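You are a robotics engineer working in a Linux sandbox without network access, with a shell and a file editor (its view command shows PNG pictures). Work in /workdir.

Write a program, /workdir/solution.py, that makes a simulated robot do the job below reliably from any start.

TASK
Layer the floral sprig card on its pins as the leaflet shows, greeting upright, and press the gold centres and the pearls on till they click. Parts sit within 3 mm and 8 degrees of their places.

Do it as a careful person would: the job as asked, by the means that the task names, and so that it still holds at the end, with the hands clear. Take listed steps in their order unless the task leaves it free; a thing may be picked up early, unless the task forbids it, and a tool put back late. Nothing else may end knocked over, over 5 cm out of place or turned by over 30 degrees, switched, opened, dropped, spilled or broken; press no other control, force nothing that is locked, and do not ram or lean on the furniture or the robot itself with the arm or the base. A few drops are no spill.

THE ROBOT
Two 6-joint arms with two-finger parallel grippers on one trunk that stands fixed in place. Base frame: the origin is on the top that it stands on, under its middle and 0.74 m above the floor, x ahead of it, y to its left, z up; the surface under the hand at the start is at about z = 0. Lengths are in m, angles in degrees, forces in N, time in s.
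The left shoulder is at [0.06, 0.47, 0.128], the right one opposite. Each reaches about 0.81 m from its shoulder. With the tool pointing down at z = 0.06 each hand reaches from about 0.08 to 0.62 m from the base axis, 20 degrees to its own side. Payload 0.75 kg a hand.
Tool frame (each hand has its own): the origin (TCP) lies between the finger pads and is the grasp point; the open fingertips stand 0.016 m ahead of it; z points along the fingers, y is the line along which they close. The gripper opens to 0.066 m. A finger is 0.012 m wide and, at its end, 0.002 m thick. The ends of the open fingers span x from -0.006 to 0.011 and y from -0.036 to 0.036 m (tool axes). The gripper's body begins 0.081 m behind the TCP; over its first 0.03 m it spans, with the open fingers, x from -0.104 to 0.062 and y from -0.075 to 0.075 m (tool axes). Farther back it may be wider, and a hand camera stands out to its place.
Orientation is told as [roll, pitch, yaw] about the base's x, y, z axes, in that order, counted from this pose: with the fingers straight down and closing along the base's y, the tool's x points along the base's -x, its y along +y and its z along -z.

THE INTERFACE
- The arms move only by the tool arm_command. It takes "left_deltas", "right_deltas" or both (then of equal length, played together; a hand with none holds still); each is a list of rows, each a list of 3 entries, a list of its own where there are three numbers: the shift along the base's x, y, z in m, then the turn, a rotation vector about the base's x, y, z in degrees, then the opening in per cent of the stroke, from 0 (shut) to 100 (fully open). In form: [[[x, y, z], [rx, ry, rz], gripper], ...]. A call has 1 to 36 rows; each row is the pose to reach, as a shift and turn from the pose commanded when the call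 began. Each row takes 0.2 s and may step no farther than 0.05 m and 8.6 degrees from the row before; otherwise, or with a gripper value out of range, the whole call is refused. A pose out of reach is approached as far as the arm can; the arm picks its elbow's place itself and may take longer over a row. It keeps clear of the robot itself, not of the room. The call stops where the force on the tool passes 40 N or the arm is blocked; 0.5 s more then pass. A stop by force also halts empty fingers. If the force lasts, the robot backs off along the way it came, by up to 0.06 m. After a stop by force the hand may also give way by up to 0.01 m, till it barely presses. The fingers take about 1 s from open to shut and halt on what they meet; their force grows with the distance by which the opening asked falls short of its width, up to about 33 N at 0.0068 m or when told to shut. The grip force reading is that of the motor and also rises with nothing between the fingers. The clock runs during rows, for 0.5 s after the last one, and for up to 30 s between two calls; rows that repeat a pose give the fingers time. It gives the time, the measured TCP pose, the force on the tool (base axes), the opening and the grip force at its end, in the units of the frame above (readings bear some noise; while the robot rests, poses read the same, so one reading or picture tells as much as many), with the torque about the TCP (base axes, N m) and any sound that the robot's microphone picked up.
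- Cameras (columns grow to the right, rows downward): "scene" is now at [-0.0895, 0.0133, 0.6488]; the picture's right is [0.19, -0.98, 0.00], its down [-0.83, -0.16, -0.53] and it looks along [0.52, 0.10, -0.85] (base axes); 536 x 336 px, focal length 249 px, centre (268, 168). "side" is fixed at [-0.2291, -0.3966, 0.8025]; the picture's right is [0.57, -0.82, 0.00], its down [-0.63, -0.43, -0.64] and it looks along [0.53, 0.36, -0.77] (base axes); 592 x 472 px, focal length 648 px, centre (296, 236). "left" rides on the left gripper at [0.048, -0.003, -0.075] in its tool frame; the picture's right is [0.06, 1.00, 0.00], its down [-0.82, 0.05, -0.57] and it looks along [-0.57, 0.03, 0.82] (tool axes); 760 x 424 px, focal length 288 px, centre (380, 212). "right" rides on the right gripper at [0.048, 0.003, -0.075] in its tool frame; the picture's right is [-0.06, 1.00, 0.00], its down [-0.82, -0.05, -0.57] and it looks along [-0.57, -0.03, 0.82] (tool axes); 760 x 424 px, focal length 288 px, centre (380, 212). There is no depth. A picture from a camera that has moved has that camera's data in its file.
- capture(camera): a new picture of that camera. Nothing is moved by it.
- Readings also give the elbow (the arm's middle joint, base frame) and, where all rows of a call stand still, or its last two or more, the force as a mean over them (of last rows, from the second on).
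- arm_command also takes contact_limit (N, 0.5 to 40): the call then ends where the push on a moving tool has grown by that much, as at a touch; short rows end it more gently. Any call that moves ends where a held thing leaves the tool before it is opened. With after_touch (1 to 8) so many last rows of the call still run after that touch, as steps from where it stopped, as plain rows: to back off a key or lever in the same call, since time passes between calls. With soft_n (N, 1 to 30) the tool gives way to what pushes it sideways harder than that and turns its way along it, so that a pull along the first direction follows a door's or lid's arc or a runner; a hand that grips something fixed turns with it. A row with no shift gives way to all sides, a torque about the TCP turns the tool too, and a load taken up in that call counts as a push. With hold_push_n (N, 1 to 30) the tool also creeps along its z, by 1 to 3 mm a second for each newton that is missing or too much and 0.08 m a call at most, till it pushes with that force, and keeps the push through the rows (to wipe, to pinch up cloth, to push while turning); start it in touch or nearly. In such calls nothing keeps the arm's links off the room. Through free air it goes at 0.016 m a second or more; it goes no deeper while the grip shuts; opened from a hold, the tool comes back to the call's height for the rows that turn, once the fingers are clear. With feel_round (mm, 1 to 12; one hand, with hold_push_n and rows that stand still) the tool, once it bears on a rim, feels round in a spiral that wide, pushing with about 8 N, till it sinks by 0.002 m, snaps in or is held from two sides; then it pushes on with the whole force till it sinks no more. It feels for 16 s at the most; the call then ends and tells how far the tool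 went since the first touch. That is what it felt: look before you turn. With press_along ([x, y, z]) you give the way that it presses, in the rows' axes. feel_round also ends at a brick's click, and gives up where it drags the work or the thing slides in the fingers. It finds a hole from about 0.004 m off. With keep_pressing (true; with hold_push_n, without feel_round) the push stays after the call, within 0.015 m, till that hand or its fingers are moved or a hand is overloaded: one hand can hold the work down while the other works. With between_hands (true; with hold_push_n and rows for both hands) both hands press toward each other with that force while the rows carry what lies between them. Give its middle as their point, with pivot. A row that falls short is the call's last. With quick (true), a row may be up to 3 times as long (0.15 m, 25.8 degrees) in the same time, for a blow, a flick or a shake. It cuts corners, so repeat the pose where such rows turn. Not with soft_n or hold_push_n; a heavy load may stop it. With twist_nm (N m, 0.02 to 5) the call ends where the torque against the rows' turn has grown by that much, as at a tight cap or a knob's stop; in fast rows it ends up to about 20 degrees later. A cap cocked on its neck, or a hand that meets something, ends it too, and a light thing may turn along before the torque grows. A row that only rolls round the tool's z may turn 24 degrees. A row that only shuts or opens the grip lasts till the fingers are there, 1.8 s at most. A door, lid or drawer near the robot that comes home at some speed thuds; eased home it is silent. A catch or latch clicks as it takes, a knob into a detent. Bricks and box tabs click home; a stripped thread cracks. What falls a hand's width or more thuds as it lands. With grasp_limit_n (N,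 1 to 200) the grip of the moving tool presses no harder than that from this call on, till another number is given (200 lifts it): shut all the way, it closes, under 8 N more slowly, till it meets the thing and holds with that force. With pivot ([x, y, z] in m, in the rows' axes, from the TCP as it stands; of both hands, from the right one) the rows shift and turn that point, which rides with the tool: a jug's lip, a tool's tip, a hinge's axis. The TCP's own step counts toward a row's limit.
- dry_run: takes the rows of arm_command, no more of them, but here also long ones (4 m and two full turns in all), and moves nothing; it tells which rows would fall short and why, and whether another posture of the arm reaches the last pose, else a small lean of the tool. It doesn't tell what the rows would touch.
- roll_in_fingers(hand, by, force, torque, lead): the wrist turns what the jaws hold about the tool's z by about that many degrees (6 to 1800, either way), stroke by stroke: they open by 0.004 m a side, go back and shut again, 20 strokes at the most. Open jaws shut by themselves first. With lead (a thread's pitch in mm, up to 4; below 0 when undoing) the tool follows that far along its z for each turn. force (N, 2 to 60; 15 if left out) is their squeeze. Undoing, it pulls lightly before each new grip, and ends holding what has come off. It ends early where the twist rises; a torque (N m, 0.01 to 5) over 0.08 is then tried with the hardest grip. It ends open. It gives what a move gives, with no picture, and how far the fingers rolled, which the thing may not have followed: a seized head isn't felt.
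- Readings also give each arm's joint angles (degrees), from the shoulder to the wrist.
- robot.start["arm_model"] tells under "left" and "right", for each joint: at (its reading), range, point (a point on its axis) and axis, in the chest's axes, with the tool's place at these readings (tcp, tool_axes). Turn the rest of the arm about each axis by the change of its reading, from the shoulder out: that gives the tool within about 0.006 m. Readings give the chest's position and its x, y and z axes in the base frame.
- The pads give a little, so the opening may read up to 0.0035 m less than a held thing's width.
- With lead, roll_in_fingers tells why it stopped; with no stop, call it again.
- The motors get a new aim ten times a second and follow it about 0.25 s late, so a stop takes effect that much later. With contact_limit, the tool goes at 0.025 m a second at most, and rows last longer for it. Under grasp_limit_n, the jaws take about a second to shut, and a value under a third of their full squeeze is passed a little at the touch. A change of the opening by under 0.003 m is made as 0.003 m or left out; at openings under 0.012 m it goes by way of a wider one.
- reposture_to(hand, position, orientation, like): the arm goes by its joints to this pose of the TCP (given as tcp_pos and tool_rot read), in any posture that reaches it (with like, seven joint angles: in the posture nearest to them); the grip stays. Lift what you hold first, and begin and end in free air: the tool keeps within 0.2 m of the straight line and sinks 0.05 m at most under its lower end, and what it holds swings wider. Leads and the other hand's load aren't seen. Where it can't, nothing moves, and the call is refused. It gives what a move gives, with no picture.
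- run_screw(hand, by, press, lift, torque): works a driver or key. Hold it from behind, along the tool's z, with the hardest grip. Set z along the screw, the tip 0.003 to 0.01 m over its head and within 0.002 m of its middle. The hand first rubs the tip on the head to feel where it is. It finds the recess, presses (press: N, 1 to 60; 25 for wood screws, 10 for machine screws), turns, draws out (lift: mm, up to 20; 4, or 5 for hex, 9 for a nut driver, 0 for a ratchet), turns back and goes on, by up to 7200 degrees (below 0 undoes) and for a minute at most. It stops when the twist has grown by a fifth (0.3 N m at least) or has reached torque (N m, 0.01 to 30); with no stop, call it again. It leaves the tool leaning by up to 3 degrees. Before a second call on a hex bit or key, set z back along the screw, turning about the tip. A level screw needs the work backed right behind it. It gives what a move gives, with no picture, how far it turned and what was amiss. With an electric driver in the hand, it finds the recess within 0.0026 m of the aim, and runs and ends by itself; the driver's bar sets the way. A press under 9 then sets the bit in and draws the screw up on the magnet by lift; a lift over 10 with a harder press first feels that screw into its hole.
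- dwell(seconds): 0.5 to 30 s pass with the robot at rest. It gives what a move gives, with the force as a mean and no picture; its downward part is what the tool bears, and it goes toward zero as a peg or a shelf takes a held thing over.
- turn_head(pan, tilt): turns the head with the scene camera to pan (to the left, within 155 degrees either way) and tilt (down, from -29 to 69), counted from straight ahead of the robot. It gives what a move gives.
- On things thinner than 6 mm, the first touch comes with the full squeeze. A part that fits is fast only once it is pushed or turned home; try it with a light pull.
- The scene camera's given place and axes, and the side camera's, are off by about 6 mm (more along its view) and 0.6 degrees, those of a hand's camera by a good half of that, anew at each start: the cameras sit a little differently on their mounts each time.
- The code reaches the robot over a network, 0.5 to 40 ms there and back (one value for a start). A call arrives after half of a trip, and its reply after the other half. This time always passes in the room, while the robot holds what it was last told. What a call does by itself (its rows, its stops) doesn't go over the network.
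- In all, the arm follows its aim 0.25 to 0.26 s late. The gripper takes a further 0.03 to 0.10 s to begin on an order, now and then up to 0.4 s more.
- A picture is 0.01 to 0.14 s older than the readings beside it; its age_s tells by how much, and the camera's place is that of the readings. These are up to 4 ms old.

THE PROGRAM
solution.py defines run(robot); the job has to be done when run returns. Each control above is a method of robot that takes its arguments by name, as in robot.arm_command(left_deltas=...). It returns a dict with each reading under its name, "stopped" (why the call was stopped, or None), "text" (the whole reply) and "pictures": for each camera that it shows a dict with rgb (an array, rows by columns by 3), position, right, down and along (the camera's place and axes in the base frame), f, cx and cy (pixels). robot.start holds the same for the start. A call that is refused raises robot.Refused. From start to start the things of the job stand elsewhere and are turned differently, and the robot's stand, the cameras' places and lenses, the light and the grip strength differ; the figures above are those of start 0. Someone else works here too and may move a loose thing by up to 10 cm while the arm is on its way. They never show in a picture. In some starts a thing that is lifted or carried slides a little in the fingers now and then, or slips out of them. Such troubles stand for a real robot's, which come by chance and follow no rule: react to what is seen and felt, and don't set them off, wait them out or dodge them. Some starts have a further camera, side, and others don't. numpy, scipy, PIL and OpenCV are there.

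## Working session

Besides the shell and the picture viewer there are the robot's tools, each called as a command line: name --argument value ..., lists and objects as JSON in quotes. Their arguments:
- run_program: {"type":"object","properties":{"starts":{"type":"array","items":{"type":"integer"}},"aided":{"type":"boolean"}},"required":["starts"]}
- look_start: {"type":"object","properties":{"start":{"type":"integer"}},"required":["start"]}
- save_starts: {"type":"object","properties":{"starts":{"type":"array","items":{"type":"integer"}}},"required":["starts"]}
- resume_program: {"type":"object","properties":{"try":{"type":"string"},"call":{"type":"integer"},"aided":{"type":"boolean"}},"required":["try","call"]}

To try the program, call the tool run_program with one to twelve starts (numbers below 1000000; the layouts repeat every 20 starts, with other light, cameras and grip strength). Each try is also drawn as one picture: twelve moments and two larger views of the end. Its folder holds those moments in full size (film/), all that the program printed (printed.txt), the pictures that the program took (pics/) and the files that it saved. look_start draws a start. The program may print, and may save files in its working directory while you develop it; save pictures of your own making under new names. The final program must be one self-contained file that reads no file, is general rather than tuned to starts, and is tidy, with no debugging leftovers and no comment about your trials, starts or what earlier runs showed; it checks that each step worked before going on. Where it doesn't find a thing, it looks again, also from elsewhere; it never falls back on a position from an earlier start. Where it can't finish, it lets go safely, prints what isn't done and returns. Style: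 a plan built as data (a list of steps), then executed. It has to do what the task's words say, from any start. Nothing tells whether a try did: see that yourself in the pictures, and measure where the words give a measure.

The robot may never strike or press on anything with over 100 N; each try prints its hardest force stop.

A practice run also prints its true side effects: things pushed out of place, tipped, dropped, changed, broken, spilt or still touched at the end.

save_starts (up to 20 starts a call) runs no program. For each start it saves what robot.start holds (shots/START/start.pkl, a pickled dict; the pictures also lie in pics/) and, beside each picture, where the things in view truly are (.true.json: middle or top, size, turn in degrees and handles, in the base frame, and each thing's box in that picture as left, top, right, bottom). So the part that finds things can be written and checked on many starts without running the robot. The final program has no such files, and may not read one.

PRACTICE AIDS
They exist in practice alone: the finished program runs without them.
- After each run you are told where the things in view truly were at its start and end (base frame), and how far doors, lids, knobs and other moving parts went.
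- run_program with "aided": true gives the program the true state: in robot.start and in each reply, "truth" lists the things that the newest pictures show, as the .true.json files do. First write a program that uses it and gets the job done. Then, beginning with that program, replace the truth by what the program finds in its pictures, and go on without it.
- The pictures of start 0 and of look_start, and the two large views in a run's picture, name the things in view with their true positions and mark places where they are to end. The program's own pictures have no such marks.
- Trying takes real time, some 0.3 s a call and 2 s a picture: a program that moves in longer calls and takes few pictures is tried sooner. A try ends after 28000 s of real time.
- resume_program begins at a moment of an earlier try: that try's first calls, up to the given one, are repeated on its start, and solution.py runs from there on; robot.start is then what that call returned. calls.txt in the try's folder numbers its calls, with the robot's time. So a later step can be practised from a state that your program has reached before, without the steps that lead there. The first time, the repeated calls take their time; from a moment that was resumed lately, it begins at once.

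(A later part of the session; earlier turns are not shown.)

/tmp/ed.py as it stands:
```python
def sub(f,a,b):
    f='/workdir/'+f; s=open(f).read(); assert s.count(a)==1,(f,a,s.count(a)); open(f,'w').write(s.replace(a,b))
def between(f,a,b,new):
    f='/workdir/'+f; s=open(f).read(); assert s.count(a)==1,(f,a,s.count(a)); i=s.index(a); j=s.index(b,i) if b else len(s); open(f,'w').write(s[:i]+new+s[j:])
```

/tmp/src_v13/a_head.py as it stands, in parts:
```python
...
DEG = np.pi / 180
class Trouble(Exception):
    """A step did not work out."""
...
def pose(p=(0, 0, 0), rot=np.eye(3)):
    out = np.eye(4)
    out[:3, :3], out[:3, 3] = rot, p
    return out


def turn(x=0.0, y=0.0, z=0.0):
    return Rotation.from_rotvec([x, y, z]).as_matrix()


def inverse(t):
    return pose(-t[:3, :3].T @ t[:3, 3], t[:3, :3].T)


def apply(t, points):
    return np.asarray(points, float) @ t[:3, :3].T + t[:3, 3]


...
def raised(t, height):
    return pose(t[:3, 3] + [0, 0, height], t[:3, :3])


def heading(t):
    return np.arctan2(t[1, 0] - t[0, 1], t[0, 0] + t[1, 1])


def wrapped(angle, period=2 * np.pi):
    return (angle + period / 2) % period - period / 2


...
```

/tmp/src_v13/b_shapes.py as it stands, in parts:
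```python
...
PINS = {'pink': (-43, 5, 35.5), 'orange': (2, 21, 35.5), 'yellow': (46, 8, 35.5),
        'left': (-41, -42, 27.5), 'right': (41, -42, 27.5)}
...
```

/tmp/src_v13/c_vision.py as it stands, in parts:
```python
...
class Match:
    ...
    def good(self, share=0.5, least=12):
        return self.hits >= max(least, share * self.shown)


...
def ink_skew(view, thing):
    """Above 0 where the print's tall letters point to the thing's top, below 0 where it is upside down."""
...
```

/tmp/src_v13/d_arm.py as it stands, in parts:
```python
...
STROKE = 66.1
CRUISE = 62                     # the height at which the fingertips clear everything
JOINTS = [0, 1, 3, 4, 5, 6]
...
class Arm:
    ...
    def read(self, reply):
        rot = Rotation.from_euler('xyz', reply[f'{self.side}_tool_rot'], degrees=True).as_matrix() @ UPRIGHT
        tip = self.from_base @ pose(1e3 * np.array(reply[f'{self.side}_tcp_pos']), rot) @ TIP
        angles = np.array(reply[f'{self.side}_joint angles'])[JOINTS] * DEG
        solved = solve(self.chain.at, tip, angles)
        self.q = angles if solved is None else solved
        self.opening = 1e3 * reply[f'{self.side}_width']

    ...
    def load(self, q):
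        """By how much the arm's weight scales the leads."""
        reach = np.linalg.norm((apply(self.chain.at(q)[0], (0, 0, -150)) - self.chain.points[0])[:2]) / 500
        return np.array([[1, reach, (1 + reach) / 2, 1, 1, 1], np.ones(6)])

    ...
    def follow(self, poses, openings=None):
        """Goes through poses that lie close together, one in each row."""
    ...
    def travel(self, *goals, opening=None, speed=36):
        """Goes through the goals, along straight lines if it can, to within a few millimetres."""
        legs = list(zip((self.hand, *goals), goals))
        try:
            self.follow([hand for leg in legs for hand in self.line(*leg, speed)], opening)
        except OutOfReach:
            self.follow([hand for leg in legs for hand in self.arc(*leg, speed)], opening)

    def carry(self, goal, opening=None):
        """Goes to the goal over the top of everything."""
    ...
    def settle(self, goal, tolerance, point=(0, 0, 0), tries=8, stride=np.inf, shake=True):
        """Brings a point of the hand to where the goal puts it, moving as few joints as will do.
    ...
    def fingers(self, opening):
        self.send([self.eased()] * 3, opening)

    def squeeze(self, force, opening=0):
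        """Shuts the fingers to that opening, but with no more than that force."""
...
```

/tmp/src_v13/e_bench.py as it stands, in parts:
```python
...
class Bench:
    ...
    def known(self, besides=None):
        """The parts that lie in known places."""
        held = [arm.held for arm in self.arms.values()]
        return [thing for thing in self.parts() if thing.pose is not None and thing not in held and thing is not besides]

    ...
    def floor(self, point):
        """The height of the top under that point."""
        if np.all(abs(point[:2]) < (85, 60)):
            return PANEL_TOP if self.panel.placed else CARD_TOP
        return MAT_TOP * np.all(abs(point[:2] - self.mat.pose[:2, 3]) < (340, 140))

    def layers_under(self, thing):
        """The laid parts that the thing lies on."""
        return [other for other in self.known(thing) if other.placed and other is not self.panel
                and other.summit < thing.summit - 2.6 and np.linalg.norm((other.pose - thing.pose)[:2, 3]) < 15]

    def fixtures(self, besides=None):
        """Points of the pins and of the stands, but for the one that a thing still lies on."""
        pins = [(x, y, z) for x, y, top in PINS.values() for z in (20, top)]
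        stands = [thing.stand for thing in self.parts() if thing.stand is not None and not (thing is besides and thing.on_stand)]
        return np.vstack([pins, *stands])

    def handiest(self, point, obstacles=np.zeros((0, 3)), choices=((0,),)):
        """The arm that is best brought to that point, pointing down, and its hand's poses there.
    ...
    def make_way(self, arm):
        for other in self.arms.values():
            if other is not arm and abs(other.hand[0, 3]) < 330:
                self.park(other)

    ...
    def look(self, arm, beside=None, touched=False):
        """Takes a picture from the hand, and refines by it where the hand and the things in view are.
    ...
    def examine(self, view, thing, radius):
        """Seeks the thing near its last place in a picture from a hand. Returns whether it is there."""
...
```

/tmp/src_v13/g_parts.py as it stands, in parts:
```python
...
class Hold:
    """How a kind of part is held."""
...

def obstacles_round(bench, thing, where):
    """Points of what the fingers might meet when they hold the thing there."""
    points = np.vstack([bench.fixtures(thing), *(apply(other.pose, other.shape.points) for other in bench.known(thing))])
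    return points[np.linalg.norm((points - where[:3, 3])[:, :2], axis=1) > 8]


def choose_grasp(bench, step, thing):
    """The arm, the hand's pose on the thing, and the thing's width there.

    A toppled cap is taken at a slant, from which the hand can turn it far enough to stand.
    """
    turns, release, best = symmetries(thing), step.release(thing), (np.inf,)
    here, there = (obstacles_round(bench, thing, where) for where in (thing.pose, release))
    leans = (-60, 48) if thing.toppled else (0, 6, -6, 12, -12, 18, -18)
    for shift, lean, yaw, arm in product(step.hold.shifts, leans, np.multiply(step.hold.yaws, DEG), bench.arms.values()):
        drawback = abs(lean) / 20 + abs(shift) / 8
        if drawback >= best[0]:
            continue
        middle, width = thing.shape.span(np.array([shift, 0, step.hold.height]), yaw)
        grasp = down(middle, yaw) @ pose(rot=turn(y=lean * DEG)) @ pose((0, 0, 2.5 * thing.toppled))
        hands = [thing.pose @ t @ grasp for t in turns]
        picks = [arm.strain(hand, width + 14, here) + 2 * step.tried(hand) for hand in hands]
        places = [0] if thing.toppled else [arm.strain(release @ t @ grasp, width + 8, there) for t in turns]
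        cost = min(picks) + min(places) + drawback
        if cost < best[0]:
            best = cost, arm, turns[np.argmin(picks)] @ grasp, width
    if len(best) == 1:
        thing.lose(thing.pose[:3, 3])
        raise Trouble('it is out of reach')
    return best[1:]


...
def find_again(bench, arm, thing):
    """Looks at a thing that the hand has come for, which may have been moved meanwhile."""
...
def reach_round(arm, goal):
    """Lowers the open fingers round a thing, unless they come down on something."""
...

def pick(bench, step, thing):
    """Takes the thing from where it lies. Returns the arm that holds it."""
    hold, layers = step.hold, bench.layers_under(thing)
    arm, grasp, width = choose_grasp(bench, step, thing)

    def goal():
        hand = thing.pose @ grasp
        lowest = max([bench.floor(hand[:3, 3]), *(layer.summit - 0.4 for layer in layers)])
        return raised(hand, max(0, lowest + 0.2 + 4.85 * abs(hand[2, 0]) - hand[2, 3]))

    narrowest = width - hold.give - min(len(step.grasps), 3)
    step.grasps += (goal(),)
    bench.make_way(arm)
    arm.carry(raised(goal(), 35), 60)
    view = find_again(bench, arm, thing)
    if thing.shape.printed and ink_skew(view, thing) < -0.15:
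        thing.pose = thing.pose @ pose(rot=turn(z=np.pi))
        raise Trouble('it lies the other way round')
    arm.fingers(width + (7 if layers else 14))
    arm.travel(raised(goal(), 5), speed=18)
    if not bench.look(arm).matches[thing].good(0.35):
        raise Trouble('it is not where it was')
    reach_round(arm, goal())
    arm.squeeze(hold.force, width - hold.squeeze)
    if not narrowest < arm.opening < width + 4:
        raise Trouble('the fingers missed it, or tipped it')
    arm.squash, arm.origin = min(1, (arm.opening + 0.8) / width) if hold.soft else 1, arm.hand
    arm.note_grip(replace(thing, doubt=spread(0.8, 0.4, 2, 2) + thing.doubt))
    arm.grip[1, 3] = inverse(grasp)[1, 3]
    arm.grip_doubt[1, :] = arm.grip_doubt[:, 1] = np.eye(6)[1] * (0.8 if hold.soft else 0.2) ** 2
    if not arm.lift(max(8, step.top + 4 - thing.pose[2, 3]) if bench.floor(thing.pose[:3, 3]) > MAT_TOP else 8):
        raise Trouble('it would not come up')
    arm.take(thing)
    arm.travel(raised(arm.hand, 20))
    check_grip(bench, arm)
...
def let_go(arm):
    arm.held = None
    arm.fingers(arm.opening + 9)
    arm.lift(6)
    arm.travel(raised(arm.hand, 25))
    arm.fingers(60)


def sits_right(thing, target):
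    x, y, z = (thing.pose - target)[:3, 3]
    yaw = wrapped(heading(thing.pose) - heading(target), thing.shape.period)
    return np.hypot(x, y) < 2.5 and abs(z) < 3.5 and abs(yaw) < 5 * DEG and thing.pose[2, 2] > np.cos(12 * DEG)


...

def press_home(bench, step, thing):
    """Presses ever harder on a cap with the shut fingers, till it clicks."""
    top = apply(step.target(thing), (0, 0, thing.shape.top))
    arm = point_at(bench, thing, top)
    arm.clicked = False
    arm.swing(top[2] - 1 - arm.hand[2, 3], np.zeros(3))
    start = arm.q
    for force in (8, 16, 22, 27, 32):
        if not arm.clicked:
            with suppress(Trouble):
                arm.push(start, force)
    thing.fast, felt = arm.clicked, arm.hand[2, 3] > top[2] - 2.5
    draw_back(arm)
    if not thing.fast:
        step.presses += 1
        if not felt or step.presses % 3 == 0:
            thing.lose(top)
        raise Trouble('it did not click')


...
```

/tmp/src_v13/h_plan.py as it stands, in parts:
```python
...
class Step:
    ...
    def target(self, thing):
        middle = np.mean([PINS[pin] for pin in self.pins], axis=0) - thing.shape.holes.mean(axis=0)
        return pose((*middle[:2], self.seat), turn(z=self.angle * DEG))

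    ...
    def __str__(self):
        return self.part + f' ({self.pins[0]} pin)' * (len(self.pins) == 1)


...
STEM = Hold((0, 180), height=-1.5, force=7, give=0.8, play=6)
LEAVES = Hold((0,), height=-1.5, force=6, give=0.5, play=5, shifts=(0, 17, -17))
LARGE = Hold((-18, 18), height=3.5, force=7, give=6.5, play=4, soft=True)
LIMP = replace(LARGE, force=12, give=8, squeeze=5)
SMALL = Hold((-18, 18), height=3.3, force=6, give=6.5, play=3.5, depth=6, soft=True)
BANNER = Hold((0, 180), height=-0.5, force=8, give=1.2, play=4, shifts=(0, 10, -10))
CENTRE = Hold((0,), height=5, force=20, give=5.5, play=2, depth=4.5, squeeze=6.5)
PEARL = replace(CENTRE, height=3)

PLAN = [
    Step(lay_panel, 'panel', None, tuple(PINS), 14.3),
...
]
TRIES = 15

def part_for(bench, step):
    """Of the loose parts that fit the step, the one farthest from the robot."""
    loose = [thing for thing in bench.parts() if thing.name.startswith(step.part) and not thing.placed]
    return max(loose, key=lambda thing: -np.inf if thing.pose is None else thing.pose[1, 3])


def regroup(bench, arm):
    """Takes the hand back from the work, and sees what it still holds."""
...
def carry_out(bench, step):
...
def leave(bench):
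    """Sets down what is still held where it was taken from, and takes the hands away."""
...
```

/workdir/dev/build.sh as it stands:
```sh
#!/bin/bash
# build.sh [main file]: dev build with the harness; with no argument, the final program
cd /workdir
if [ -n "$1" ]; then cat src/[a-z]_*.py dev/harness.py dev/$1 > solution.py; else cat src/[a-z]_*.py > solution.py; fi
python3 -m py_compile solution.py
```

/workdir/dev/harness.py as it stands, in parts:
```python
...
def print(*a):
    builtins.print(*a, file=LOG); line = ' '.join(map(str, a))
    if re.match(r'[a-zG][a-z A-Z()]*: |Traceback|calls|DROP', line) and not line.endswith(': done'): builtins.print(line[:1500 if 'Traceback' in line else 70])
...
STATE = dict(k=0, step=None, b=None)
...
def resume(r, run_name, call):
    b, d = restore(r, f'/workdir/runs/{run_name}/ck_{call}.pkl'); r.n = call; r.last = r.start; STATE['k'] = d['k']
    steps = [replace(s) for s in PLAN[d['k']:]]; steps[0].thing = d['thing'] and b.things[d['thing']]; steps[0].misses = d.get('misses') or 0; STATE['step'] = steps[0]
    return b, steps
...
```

View /workdir/v/s.png

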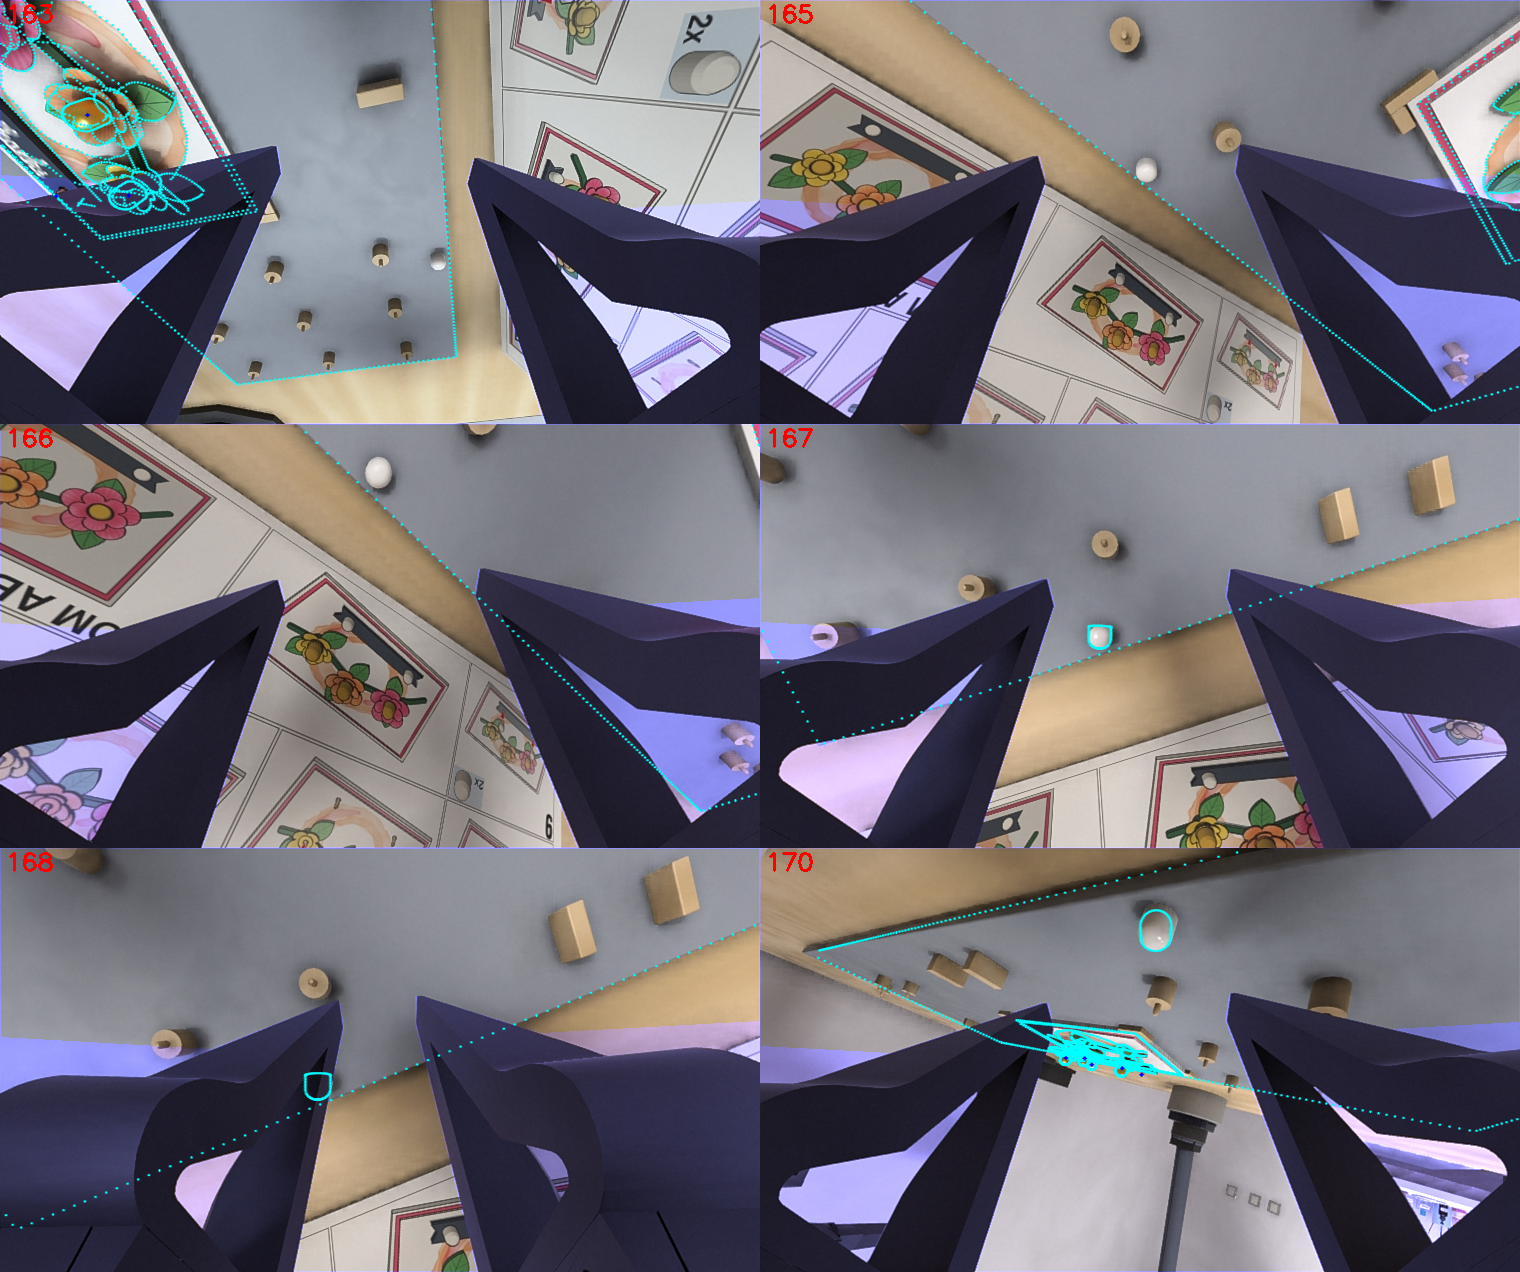

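```bash
cd /workdir; python3 - <<'E'
import cv2,numpy as np,glob
ims=[]
for c in (355,426,432,434,441,443,446,449,461,463,465,467):
    f=glob.glob(f'runs/063_start316/pics/{c+1:03d}_*.png')[0]; im=cv2.imread(f)[40:340,170:590].copy()
    cv2.putText(im,str(c),(5,22),0,.8,(0,0,255),2); ims.append(im)
cv2.imwrite('v/s2.png',np.vstack([np.hstack(ims[i:i+4]) for i in (0,4,8)]))
E
```

```text
Traceback (most recent call last):
  File "<stdin>", line 4, in <module>
IndexError: list index out of range
```

View /workdir/v/s2.png

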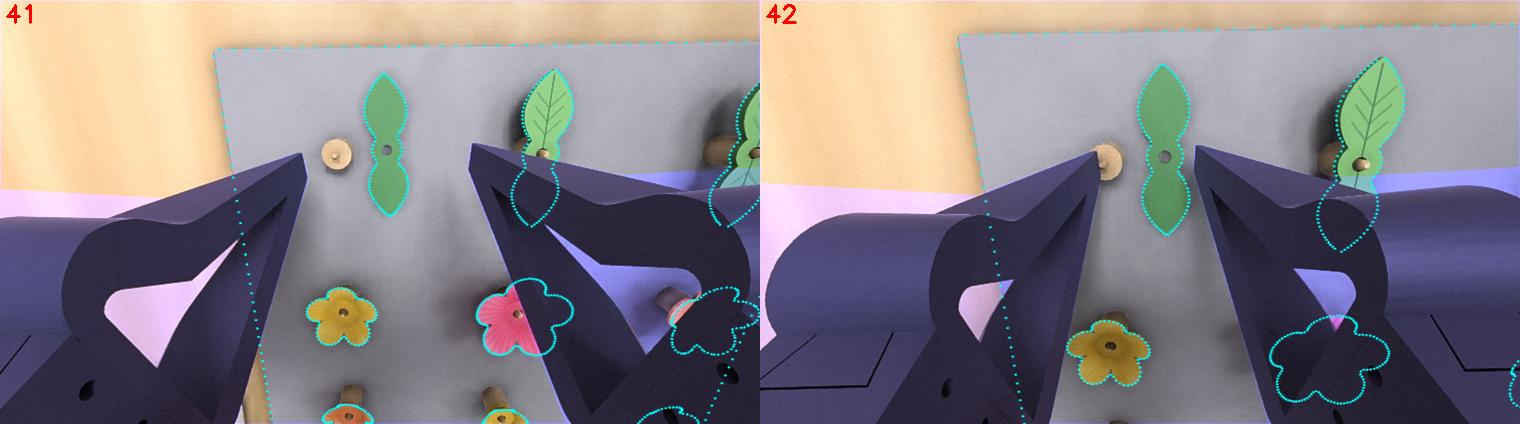

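```bash
cd /workdir; ls runs/063_start316/pics/*.png | xargs -n1 basename | sed -n '1,12p;105,130p' | tr '\n' ' '; grep capture runs/063_start316/calls.txt | sed -n '1,8p;101,126p' | tr '\n' ' '
```

```text
000_left.png 000_right.png 000_scene.png 000_side.png 007_scene.png 009_left.png 013_left.png 015_left.png 018_left.png 020_left.png 024_right.png 028_right.png 437_right.png 441_right.png 443_right.png 445_right.png 447_right.png 454_right.png 456_right.png 459_right.png 467_right.png 469_right.png 471_right.png 476_right.png 478_right.png 485_right.png 487_right.png 491_right.png 494_right.png 506_right.png 508_right.png 510_right.png 512_right.png 514_right.png 521_right.png 523_right.png 526_right.png 534_right.png 6 8.7 s capture 8 12.9 s capture 11 15.7 s capture 13 19.5 s capture 15 21.5 s capture 17 25.3 s capture 20 31.4 s capture 23 34.2 s capture 395 500.7 s capture 399 505.4 s capture 401 506.5 s capture 403 507.6 s capture 405 508.6 s capture 411 514.0 s capture 413 518.9 s capture 416 521.8 s capture 424 530.9 s capture 426 536.0 s capture 428 537.8 s capture 432 541.9 s capture 434 543.7 s capture 441 552.0 s capture 443 553.9 s capture 446 570.8 s capture 449 573.6 s capture 461 586.1 s capture 463 591.9 s capture 465 593.6 s capture 467 594.7 s capture 469 595.7 s capture 475 601.1 s capture 477 607.5 s capture 480 610.8 s capture 488 619.8 s capture 
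```

```bash
cd /workdir; cat > /tmp/mon.py <<'E'
import cv2,numpy as np,glob,sys
run=sys.argv[1]
caps=[int(l.split()[0]) for l in open(f'runs/{run}/calls.txt') if l.split()[3]=='capture']
P=[p for p in sorted(glob.glob(f'runs/{run}/pics/*.png')) if '/000_' not in p]
assert len(P)==len(caps)
F=dict(zip(caps,P)); ims=[]
for c in map(int,sys.argv[2:]):
    im=cv2.imread(F[c])[40:340,170:590].copy(); cv2.putText(im,str(c),(5,22),0,.8,(0,0,255),2); ims.append(im)
while len(ims)%4: ims.append(0*ims[0])
cv2.imwrite('v/mon.png',np.vstack([np.hstack(ims[i:i+4]) for i in range(0,len(ims),4)])); print('ok')
E
python3 /tmp/mon.py 063_start316 355 426 432 434 441 443 446 449 461 463 465 467 469 475 477 480
```

```text
ok
```

View /workdir/v/mon.png

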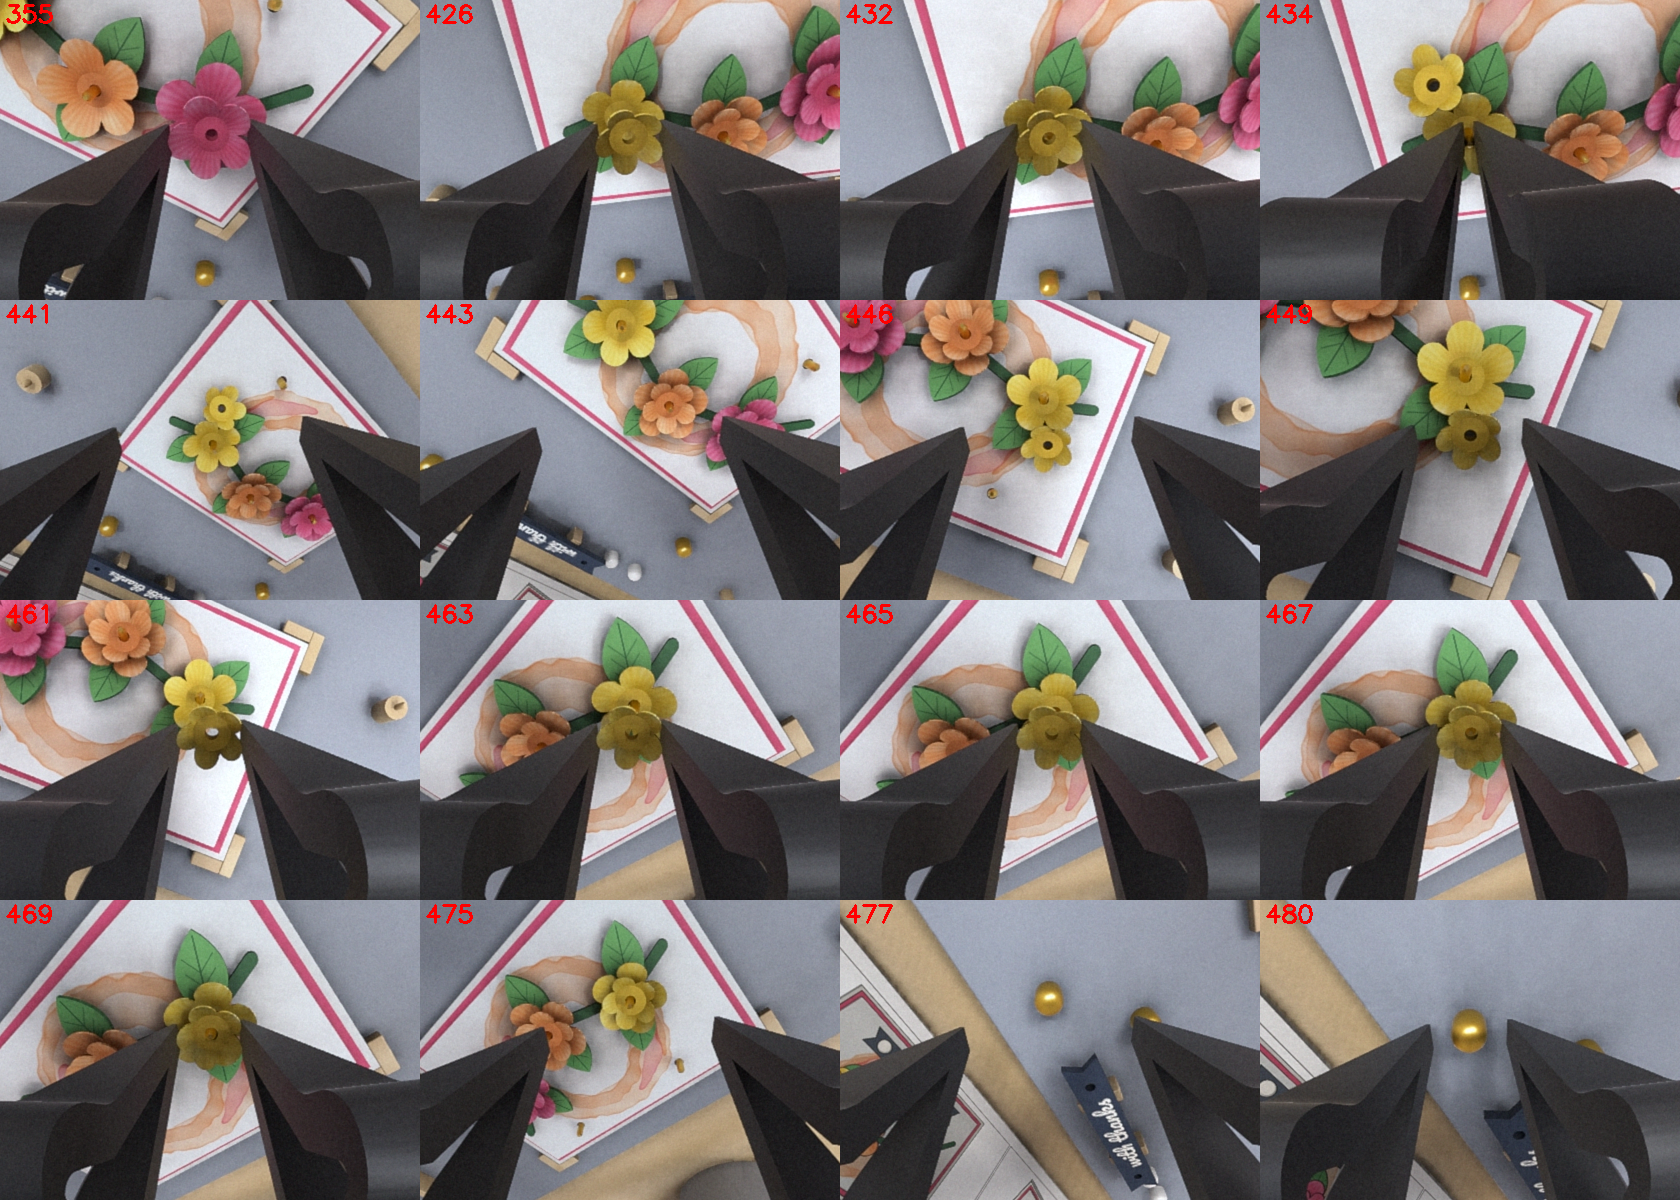

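```bash
cd /workdir; python3 - <<'E'
exec(open('/tmp/ed.py').read())
f='src/g_parts.py'
sub(f,'''def obstacles_round(bench, thing, where):
    """Points of what the fingers might meet when they hold the thing there."""
    points = np.vstack([bench.fixtures(thing), *(apply(other.pose, other.shape.points) for other in bench.known(thing))])
    return points[np.linalg.norm((points - where[:3, 3])[:, :2], axis=1) > 8]
''','''def obstacles_round(bench, thing, where, radius=8):
    """Points of what the fingers might meet, outside that radius, when they hold the thing there."""
    points = np.vstack([bench.fixtures(thing), *(apply(other.pose, other.shape.points) for other in bench.known(thing))])
    return points[np.linalg.norm((points - where[:3, 3])[:, :2], axis=1) > radius]
''')
sub(f,'''    here, there = (obstacles_round(bench, thing, where) for where in (thing.pose, release))
''','''    spanned = 0.8 * thing.shape.radius if step.hold.soft else 8
    here, there = (obstacles_round(bench, thing, where, spanned) for where in (thing.pose, release))
''')
sub(f,'''def pick(bench, step, thing):
    """Takes the thing from where it lies. Returns the arm that holds it."""
    hold, layers = step.hold, bench.layers_under(thing)
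    arm, grasp, width = choose_grasp(bench, step, thing)

    def goal():
        hand = thing.pose @ grasp
        lowest = max([bench.floor(hand[:3, 3]), *(layer.summit - 0.4 for layer in layers)])
        return raised(hand, max(0, lowest + 0.2 + 4.85 * abs(hand[2, 0]) - hand[2, 3]))

    narrowest = width - hold.give - min(len(step.grasps), 3)
    step.grasps += (goal(),)
    bench.make_way(arm)
    arm.carry(raised(goal(), 35), 60)
    view = find_again(bench, arm, thing)
    if thing.shape.printed and ink_skew(view, thing) < -0.15:
        thing.pose = thing.pose @ pose(rot=turn(z=np.pi))
        raise Trouble('it lies the other way round')
    arm.fingers(width + (7 if layers else 14))
    arm.travel(raised(goal(), 5), speed=18)
    if not bench.look(arm).matches[thing].good(0.35):
        raise Trouble('it is not where it was')
    reach_round(arm, goal())
    arm.squeeze(hold.force, width - hold.squeeze)
    if not narrowest < arm.opening < width + 4:
        raise Trouble('the fingers missed it, or tipped it')
    arm.squash''','''def hand_on(bench, thing, grasp):
    """The hand's pose in that grasp, raised if the fingertips would meet what the thing lies on."""
    hand = thing.pose @ grasp
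    lowest = max([bench.floor(hand[:3, 3]), *(layer.summit - 0.4 for layer in bench.layers_under(thing))])
    return raised(hand, max(0, lowest + 0.2 + 4.85 * abs(hand[2, 0]) - hand[2, 3]))


def approach(bench, step, thing):
    """Brings a hand above the thing. Returns the arm, its grasp and the thing's width there."""
    arm, grasp, width = choose_grasp(bench, step, thing)
    step.grasps += (hand_on(bench, thing, grasp),)
    bench.make_way(arm)
    arm.carry(raised(step.grasps[-1], 35), 60)
    return arm, grasp, width


def close_on(bench, step, thing, arm, grasp, width):
    """Goes down to the thing and shuts the fingers on it."""
    arm.fingers(width + (7 if bench.layers_under(thing) else 14))
    arm.travel(raised(hand_on(bench, thing, grasp), 5), speed=18)
    if not bench.look(arm).matches[thing].good(0.35):
        raise Trouble('it is not where it was')
    reach_round(arm, hand_on(bench, thing, grasp))
    arm.squeeze(step.hold.force, width - step.hold.squeeze)
    if not -step.hold.give - min(len(step.grasps) - 1, 3) < arm.opening - width < 4:
        raise Trouble('the fingers missed it, or tipped it')


def pick(bench, step, thing):
    """Takes the thing from where it lies. Returns the arm that holds it."""
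    hold, (arm, grasp, width) = step.hold, approach(bench, step, thing)
    view = find_again(bench, arm, thing)
    if thing.shape.printed and ink_skew(view, thing) < -0.15:
        thing.pose = thing.pose @ pose(rot=turn(z=np.pi))
        raise Trouble('it lies the other way round')
    close_on(bench, step, thing, arm, grasp, width)
    arm.squash''')
sub(f,'''def sits_right(thing, target):
    x, y, z = (thing.pose - target)[:3, 3]
    yaw = wrapped(heading(thing.pose) - heading(target), thing.shape.period)
    return np.hypot(x, y) < 2.5 and abs(z) < 3.5 and abs(yaw) < 5 * DEG and thing.pose[2, 2] > np.cos(12 * DEG)
''','''def skew(thing, target):
    """The angle by which the thing is turned from its target."""
    return wrapped(heading(thing.pose) - heading(target), thing.shape.period)


def sits_right(thing, target):
    x, y, z = (thing.pose - target)[:3, 3]
    return np.hypot(x, y) < 2.5 and abs(z) < 3.5 and abs(skew(thing, target)) < 5 * DEG and thing.pose[2, 2] > np.cos(12 * DEG)
''')
sub(f,'''def press_home(bench, step, thing):''','''def look_over(bench, thing):
    """Looks at a laid part from above, and from elsewhere if need be. Returns whether it showed."""
    arm, goals = bench.handiest((*thing.pose[:2, 3], CRUISE + 3), choices=((-12, 15),))
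    bench.make_way(arm)
    for goal in goals:
        arm.carry(goal, STROKE)
        if bench.examine(bench.look(arm), thing, 0):
            return True
    return False


def turn_back(bench, step, thing):
    """Turns a laid part round its pin to its angle."""
    arm, grasp, width = approach(bench, step, thing)
    bench.examine(bench.look(arm), thing, 0)
    close_on(bench, step, thing, arm, grasp, width)
    angle, pin = -skew(thing, step.target(thing)), pose(thing.pose[:3, 3])
    turns = [pin @ pose(rot=turn(z=part)) @ inverse(pin) for part in np.linspace(0, angle, 3 + int(abs(angle) / (2 * DEG)))]
    goals, thing.pose = [t @ arm.hand for t in turns[1:]], turns[-1] @ thing.pose
    arm.follow(goals)
    arm.settle(goals[-1], (0.8, 1.5, 3, 1.5), tries=4, shake=False)
    let_go(arm)


def straighten(bench, step, thing):
    """Makes sure that a part on a single pin has not been knocked askew since it was laid."""
    while look_over(bench, thing) and len(step.grasps) < 5:
        if abs(skew(thing, step.target(thing))) < 5 * DEG:
            return
        turn_back(bench, step, thing)
    print(f'{step}: it may sit askew')


def press_home(bench, step, thing):''')
f='src/h_plan.py'
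between(f,'PLAN = [','TRIES = 15','''FLOWERS = [
    Step(lay, 'leaves', LEAVES, ('pink',), 19.4, 108),
    Step(lay, 'leaves', LEAVES, ('orange',), 19.4, 82),
    Step(lay, 'leaves', LEAVES, ('yellow',), 19.4, 64.6),
    Step(lay, 'large pink', LIMP, ('pink',), 21.9, 0),
    Step(lay, 'large orange', LIMP, ('orange',), 21.9, 18),
    Step(lay, 'large yellow', LARGE, ('yellow',), 21.9, 36),
    Step(lay, 'small pink', SMALL, ('pink',), 25.6, 36),
    Step(lay, 'small orange', SMALL, ('orange',), 25.6, 54),
    Step(lay, 'small yellow', SMALL, ('yellow',), 25.6, 0),
]
REVIEW = [replace(step, action=straighten, hold=LEAF_TIP if step.hold is LEAVES else step.hold)
          for step in sorted(FLOWERS, key=lambda step: PINS[step.pins[0]])]
PLAN = [
    Step(lay_panel, 'panel', None, tuple(PINS), 14.3),
    Step(lay, 'stem', STEM, ('pink', 'orange', 'yellow'), 16.3),
    *FLOWERS,
    *REVIEW,
    Step(press_on, 'centre', CENTRE, ('pink',), 29.3),
    Step(press_on, 'centre', CENTRE, ('orange',), 29.3),
    Step(press_on, 'centre', CENTRE, ('yellow',), 29.3),
    Step(lay, 'banner', BANNER, ('left', 'right'), 16.3),
    Step(press_on, 'pearl', PEARL, ('left',), 21.3),
    Step(press_on, 'pearl', PEARL, ('right',), 21.3),
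    *REVIEW,
]
''')
sub(f,'''LARGE = Hold(''','''LEAF_TIP = replace(LEAVES, yaws=(0, 180), give=7, shifts=(31,))
LARGE = Hold(''')
sub(f,'''        return self.part + f' ({self.pins[0]} pin)' * (len(self.pins) == 1)''','''        return 'review of ' * (self.action is straighten) + self.part + f' ({self.pins[0]} pin)' * (len(self.pins) == 1)''')
sub(f,'''    """Of the loose parts that fit the step, the one farthest from the robot."""
    loose = [thing for thing in bench.parts() if thing.name.startswith(step.part) and not thing.placed]
    return max(loose, key=lambda thing: -np.inf if thing.pose is None else thing.pose[1, 3])
''','''    """Of the parts that fit the step, the one on its pin for a review, else the loose one farthest from the robot."""
    parts = [thing for thing in bench.parts() if thing.name.startswith(step.part)]
    if step.action is straighten:
        return min(parts, key=lambda thing: np.linalg.norm((thing.pose - step.target(thing))[:2, 3]))
    loose = [thing for thing in parts if not thing.placed]
    return max(loose, key=lambda thing: -np.inf if thing.pose is None else thing.pose[1, 3])
''')
E
cat /tmp/ed.py; sed -n 45,85p src/h_plan.py; python3 dev/lint.py; for r in runs/061_*; do echo $r $(grep CHECKPOINT $r/log.txt | grep "step 11 " | head -1) $(grep CHECKPOINT $r/log.txt | tail -1); done
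```

```text
def sub(f,a,b):
    f='/workdir/'+f; s=open(f).read(); assert s.count(a)==1,(f,a,s.count(a)); open(f,'w').write(s.replace(a,b))
def between(f,a,b,new):
    f='/workdir/'+f; s=open(f).read(); assert s.count(a)==1,(f,a,s.count(a)); i=s.index(a); j=s.index(b,i) if b else len(s); open(f,'w').write(s[:i]+new+s[j:])
SMALL = Hold((-18, 18), height=3.3, force=6, give=6.5, play=3.5, depth=6, soft=True)
BANNER = Hold((0, 180), height=-0.5, force=8, give=1.2, play=4, shifts=(0, 10, -10))
CENTRE = Hold((0,), height=5, force=20, give=5.5, play=2, depth=4.5, squeeze=6.5)
PEARL = replace(CENTRE, height=3)

FLOWERS = [
    Step(lay, 'leaves', LEAVES, ('pink',), 19.4, 108),
    Step(lay, 'leaves', LEAVES, ('orange',), 19.4, 82),
    Step(lay, 'leaves', LEAVES, ('yellow',), 19.4, 64.6),
    Step(lay, 'large pink', LIMP, ('pink',), 21.9, 0),
    Step(lay, 'large orange', LIMP, ('orange',), 21.9, 18),
    Step(lay, 'large yellow', LARGE, ('yellow',), 21.9, 36),
    Step(lay, 'small pink', SMALL, ('pink',), 25.6, 36),
    Step(lay, 'small orange', SMALL, ('orange',), 25.6, 54),
    Step(lay, 'small yellow', SMALL, ('yellow',), 25.6, 0),
]
REVIEW = [replace(step, action=straighten, hold=LEAF_TIP if step.hold is LEAVES else step.hold)
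          for step in sorted(FLOWERS, key=lambda step: PINS[step.pins[0]])]
PLAN = [
    Step(lay_panel, 'panel', None, tuple(PINS), 14.3),
    Step(lay, 'stem', STEM, ('pink', 'orange', 'yellow'), 16.3),
    *FLOWERS,
    *REVIEW,
    Step(press_on, 'centre', CENTRE, ('pink',), 29.3),
    Step(press_on, 'centre', CENTRE, ('orange',), 29.3),
    Step(press_on, 'centre', CENTRE, ('yellow',), 29.3),
    Step(lay, 'banner', BANNER, ('left', 'right'), 16.3),
    Step(press_on, 'pearl', PEARL, ('left',), 21.3),
    Step(press_on, 'pearl', PEARL, ('right',), 21.3),
    *REVIEW,
]
TRIES = 15


def part_for(bench, step):
    """Of the parts that fit the step, the one on its pin for a review, else the loose one farthest from the robot."""
    parts = [thing for thing in bench.parts() if thing.name.startswith(step.part)]
    if step.action is straighten:
        return min(parts, key=lambda thing: np.linalg.norm((thing.pose - step.target(thing))[:2, 3]))
    loose = [thing for thing in parts if not thing.placed]
    return max(loose, key=lambda thing: -np.inf if thing.pose is None else thing.pose[1, 3])
undefined self in top
unused globals {'LEAF_TIP'}
unused attrs set()
unknown attrs set()
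lines 2075 long []
runs/061_start300 CHECKPOINT 406 step 11 clock 505.2 CHECKPOINT 612 step 16 clock 770.1
runs/061_start301 CHECKPOINT 451 step 11 clock 557.2 CHECKPOINT 654 step 16 clock 814.2
runs/061_start302 CHECKPOINT 515 step 11 clock 660.8 CHECKPOINT 744 step 16 clock 941.0
runs/061_start303 CHECKPOINT 399 step 11 clock 498.4 CHECKPOINT 606 step 16 clock 766.7
runs/061_start304 CHECKPOINT 450 step 11 clock 560.4 CHECKPOINT 686 step 16 clock 869.3
runs/061_start305 CHECKPOINT 393 step 11 clock 503.6 CHECKPOINT 637 step 16 clock 833.3
runs/061_start306 CHECKPOINT 393 step 11 clock 486.7 CHECKPOINT 642 step 16 clock 813.6
runs/061_start307 CHECKPOINT 443 step 11 clock 576.8 CHECKPOINT 689 step 16 clock 917.6
runs/061_start308 CHECKPOINT 386 step 11 clock 484.6 CHECKPOINT 605 step 16 clock 771.9
runs/061_start309 CHECKPOINT 427 step 11 clock 542.0 CHECKPOINT 643 step 16 clock 831.7
runs/061_start310 CHECKPOINT 422 step 11 clock 538.3 CHECKPOINT 632 step 16 clock 801.5
runs/061_start313 CHECKPOINT 403 step 11 clock 499.3 CHECKPOINT 615 step 16 clock 751.3
```

```bash
cd /workdir; cat > dev/twist.py <<'E'
# staged knocks, for practising the review
import random, glob as _glob
CANDS = [(d.split('/')[-2], int(d.split('_')[-1][:-4])) for d in _glob.glob('/workdir/runs/061_*/ck_*.pkl')]
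def true_skews(b):
    T = b.robot.truth or []; out = {}
    p = [t for t in T if t['name'] == 'inked panel']
    for s in FLOWERS:
        name = 'leaf' if s.part == 'leaves' else s.part
        c = [t for t in T if name in t['name']]
        if name == 'leaf':
            if len(c) < 3: continue
            c = [sorted(c, key=lambda t: -t['centre'][1])[('pink', 'orange', 'yellow').index(s.pins[0])]]
        if c: out[s.part[:2] + s.pins[0][0]] = round(float(wrapped(c[0]['yaw'] + 90 - s.angle, 180 if name == 'leaf' else 72)), 1)
    return out
def key(s): return s.part[:2] + s.pins[0][0]
_look_over = look_over
def look_over(b, t):
    ok = _look_over(b, t); s = STATE['step']
    print('REVIEW', key(s), ok, 'est', round(skew(t, s.target(t)) / DEG, 1), 'true', true_skews(b).get(key(s)), true_skews(b)); return ok
def main(r):
    def gap(c):
        d = pickle.load(open(f'/workdir/runs/{c[0]}/ck_{c[1]}.pkl', 'rb'))
        return sum(abs(d['arms'][s]['q'] - np.array(r.start[f'{s}_joint angles'])[JOINTS] * DEG).sum() for s in ('left', 'right'))
    c = min(CANDS, key=gap); print('RESUME', c, gap(c)); rng = random.Random(str(c) + SEED)
    b, _ = resume(r, c[0], c[1])
    for s in REVIEW: carry_out(b, replace(s))
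    for _ in range(ROUNDS):
        beliefs = {t: t.pose for t in b.parts()}
        for pin in ('pink', 'orange', 'yellow'):
            s = rng.choice([s for s in REVIEW if s.pins[0] == pin]); by = rng.choice([-1, 1]) * rng.uniform(8, 25)
            s = replace(s, angle=s.angle + by); STATE['step'] = s; t = part_for(b, s)
            try: turn_back(b, s, t); b.look(b.arms['right' if abs(b.arms['right'].hand[0, 3]) < 150 else 'left'])
            except Trouble as e:
                print('staging: ', e)
                for arm in b.arms.values():
                    with suppress(Trouble): regroup(b, arm)
            print('STAGED', key(s), round(by, 1), true_skews(b))
        for t, p in beliefs.items(): t.pose = p
        for s in REVIEW: carry_out(b, replace(s))
        builtins.print('after', true_skews(b))
    leave(b)
SEED, ROUNDS = 'a', 2
E
dev/build.sh twist.py
```

```text
(no output)
```

resume_program --try "061_start300" --call 612 --aided true

```text
start 300: the program ran to its end; ended at 1792 s after 745 calls; force stops 0; side effects: sprig pink large broken; picture: runs/064_start300/film.png
truly, at the start (base frame, m): inked panel middle [0.198, 0.22, 0.024], turned -90.0 degrees; sprig stem middle [0.325, 0.223, 0.023], turned -90.0 degrees; leaf pair middle [0.343, -0.305, 0.022], turned -90.0 degrees; large pink blossom middle [0.255, -0.227, 0.026], turned -90.0 degrees; small pink blossom middle [0.167, -0.156, 0.025], turned -90.0 degrees; leaf pair middle [0.255, -0.305, 0.022], turned -90.0 degrees; large orange blossom middle [0.167, -0.227, 0.026], turned -90.0 degrees; small orange blossom middle [0.343, -0.156, 0.025], turned -90.0 degrees; leaf pair middle [0.167, -0.305, 0.022], turned -90.0 degrees; large yellow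 blossom middle [0.343, -0.227, 0.026], turned -90.0 degrees; small yellow blossom middle [0.255, -0.156, 0.025], turned -90.0 degrees; greeting banner middle [0.366, -0.01, 0.025], turned -90.0 degrees; gold flower centre middle [0.355, -0.097, 0.016], turned 70.0 degrees; gold flower centre middle [0.387, -0.114, 0.016], turned -179.0 degrees; gold flower centre middle [0.31, -0.01, 0.016], turned -90.0 degrees; white pearl middle [0.38, 0.124, 0.015], turned 123.0 degrees
truly, at the end (base frame, m): inked panel middle [0.209, -0.011, 0.015], turned -90.0 degrees; sprig stem middle [0.209, -0.01, 0.018], turned -90.0 degrees; leaf pair middle [0.213, 0.032, 0.02], turned -151.0 degrees; large pink blossom middle [0.213, 0.031, 0.026], turned -91.0 degrees; small pink blossom middle [0.212, 0.032, 0.029], turned -127.0 degrees; leaf pair middle [0.229, -0.013, 0.02], turned 170.0 degrees; large orange blossom middle [0.229, -0.012, 0.026], turned -10.0 degrees; small orange blossom middle [0.228, -0.013, 0.029], turned -110.0 degrees; leaf pair middle [0.216, -0.056, 0.02], turned -28.0 degrees; large yellow blossom middle [0.216, -0.057, 0.026], turned -54.0 degrees; small yellow blossom middle [0.215, -0.057, 0.029], turned -107.0 degrees; greeting banner middle [0.166, -0.011, 0.019], turned -90.0 degrees; gold flower centre middle [0.229, -0.012, 0.036], turned 77.0 degrees; gold flower centre middle [0.213, 0.033, 0.036], turned 101.0 degrees; gold flower centre middle [0.216, -0.056, 0.036], turned -107.0 degrees; white pearl middle [0.166, 0.031, 0.027], turned 145.0 degrees
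review of leaves (orange pin): the right arm was stopped: stopped in r
review of leaves (orange pin): it is not where it was
review of leaves (orange pin): it is not where it was
review of leaves (orange pin): it is not where it was
review of leaves (orange pin): something is in the way
review of leaves (orange pin): it may sit askew
after {'lep': 7.0, 'leo': -17.0, 'ley': 2.4, 'lap': -4.0, 'lao': 1.0, 'lay': 2.0, 'smp': -7.0, 'smo': 0.0, 'smy': -2.0}
review of leaves (pink pin): the fingers missed it, or tipped it
review of leaves (pink pin): the fingers missed it, or tipped it
review of leaves (pink pin): the fingers missed it, or tipped it
review of leaves (orange pin): the left arm was stopped: stopped in ro
review of leaves (orange pin): the fingers missed it, or tipped it
review of small orange (orange pin): the fingers missed it, or tipped 
after {'lep': 11.0, 'leo': -2.0, 'ley': -2.6, 'lap': -1.0, 'lao': -10.0, 'lay': 0.0, 'smp': -1.0, 'smo': -2.0, 'smy': -17.0}
calls 1357 pics 123 real 2485 cpu 63
```

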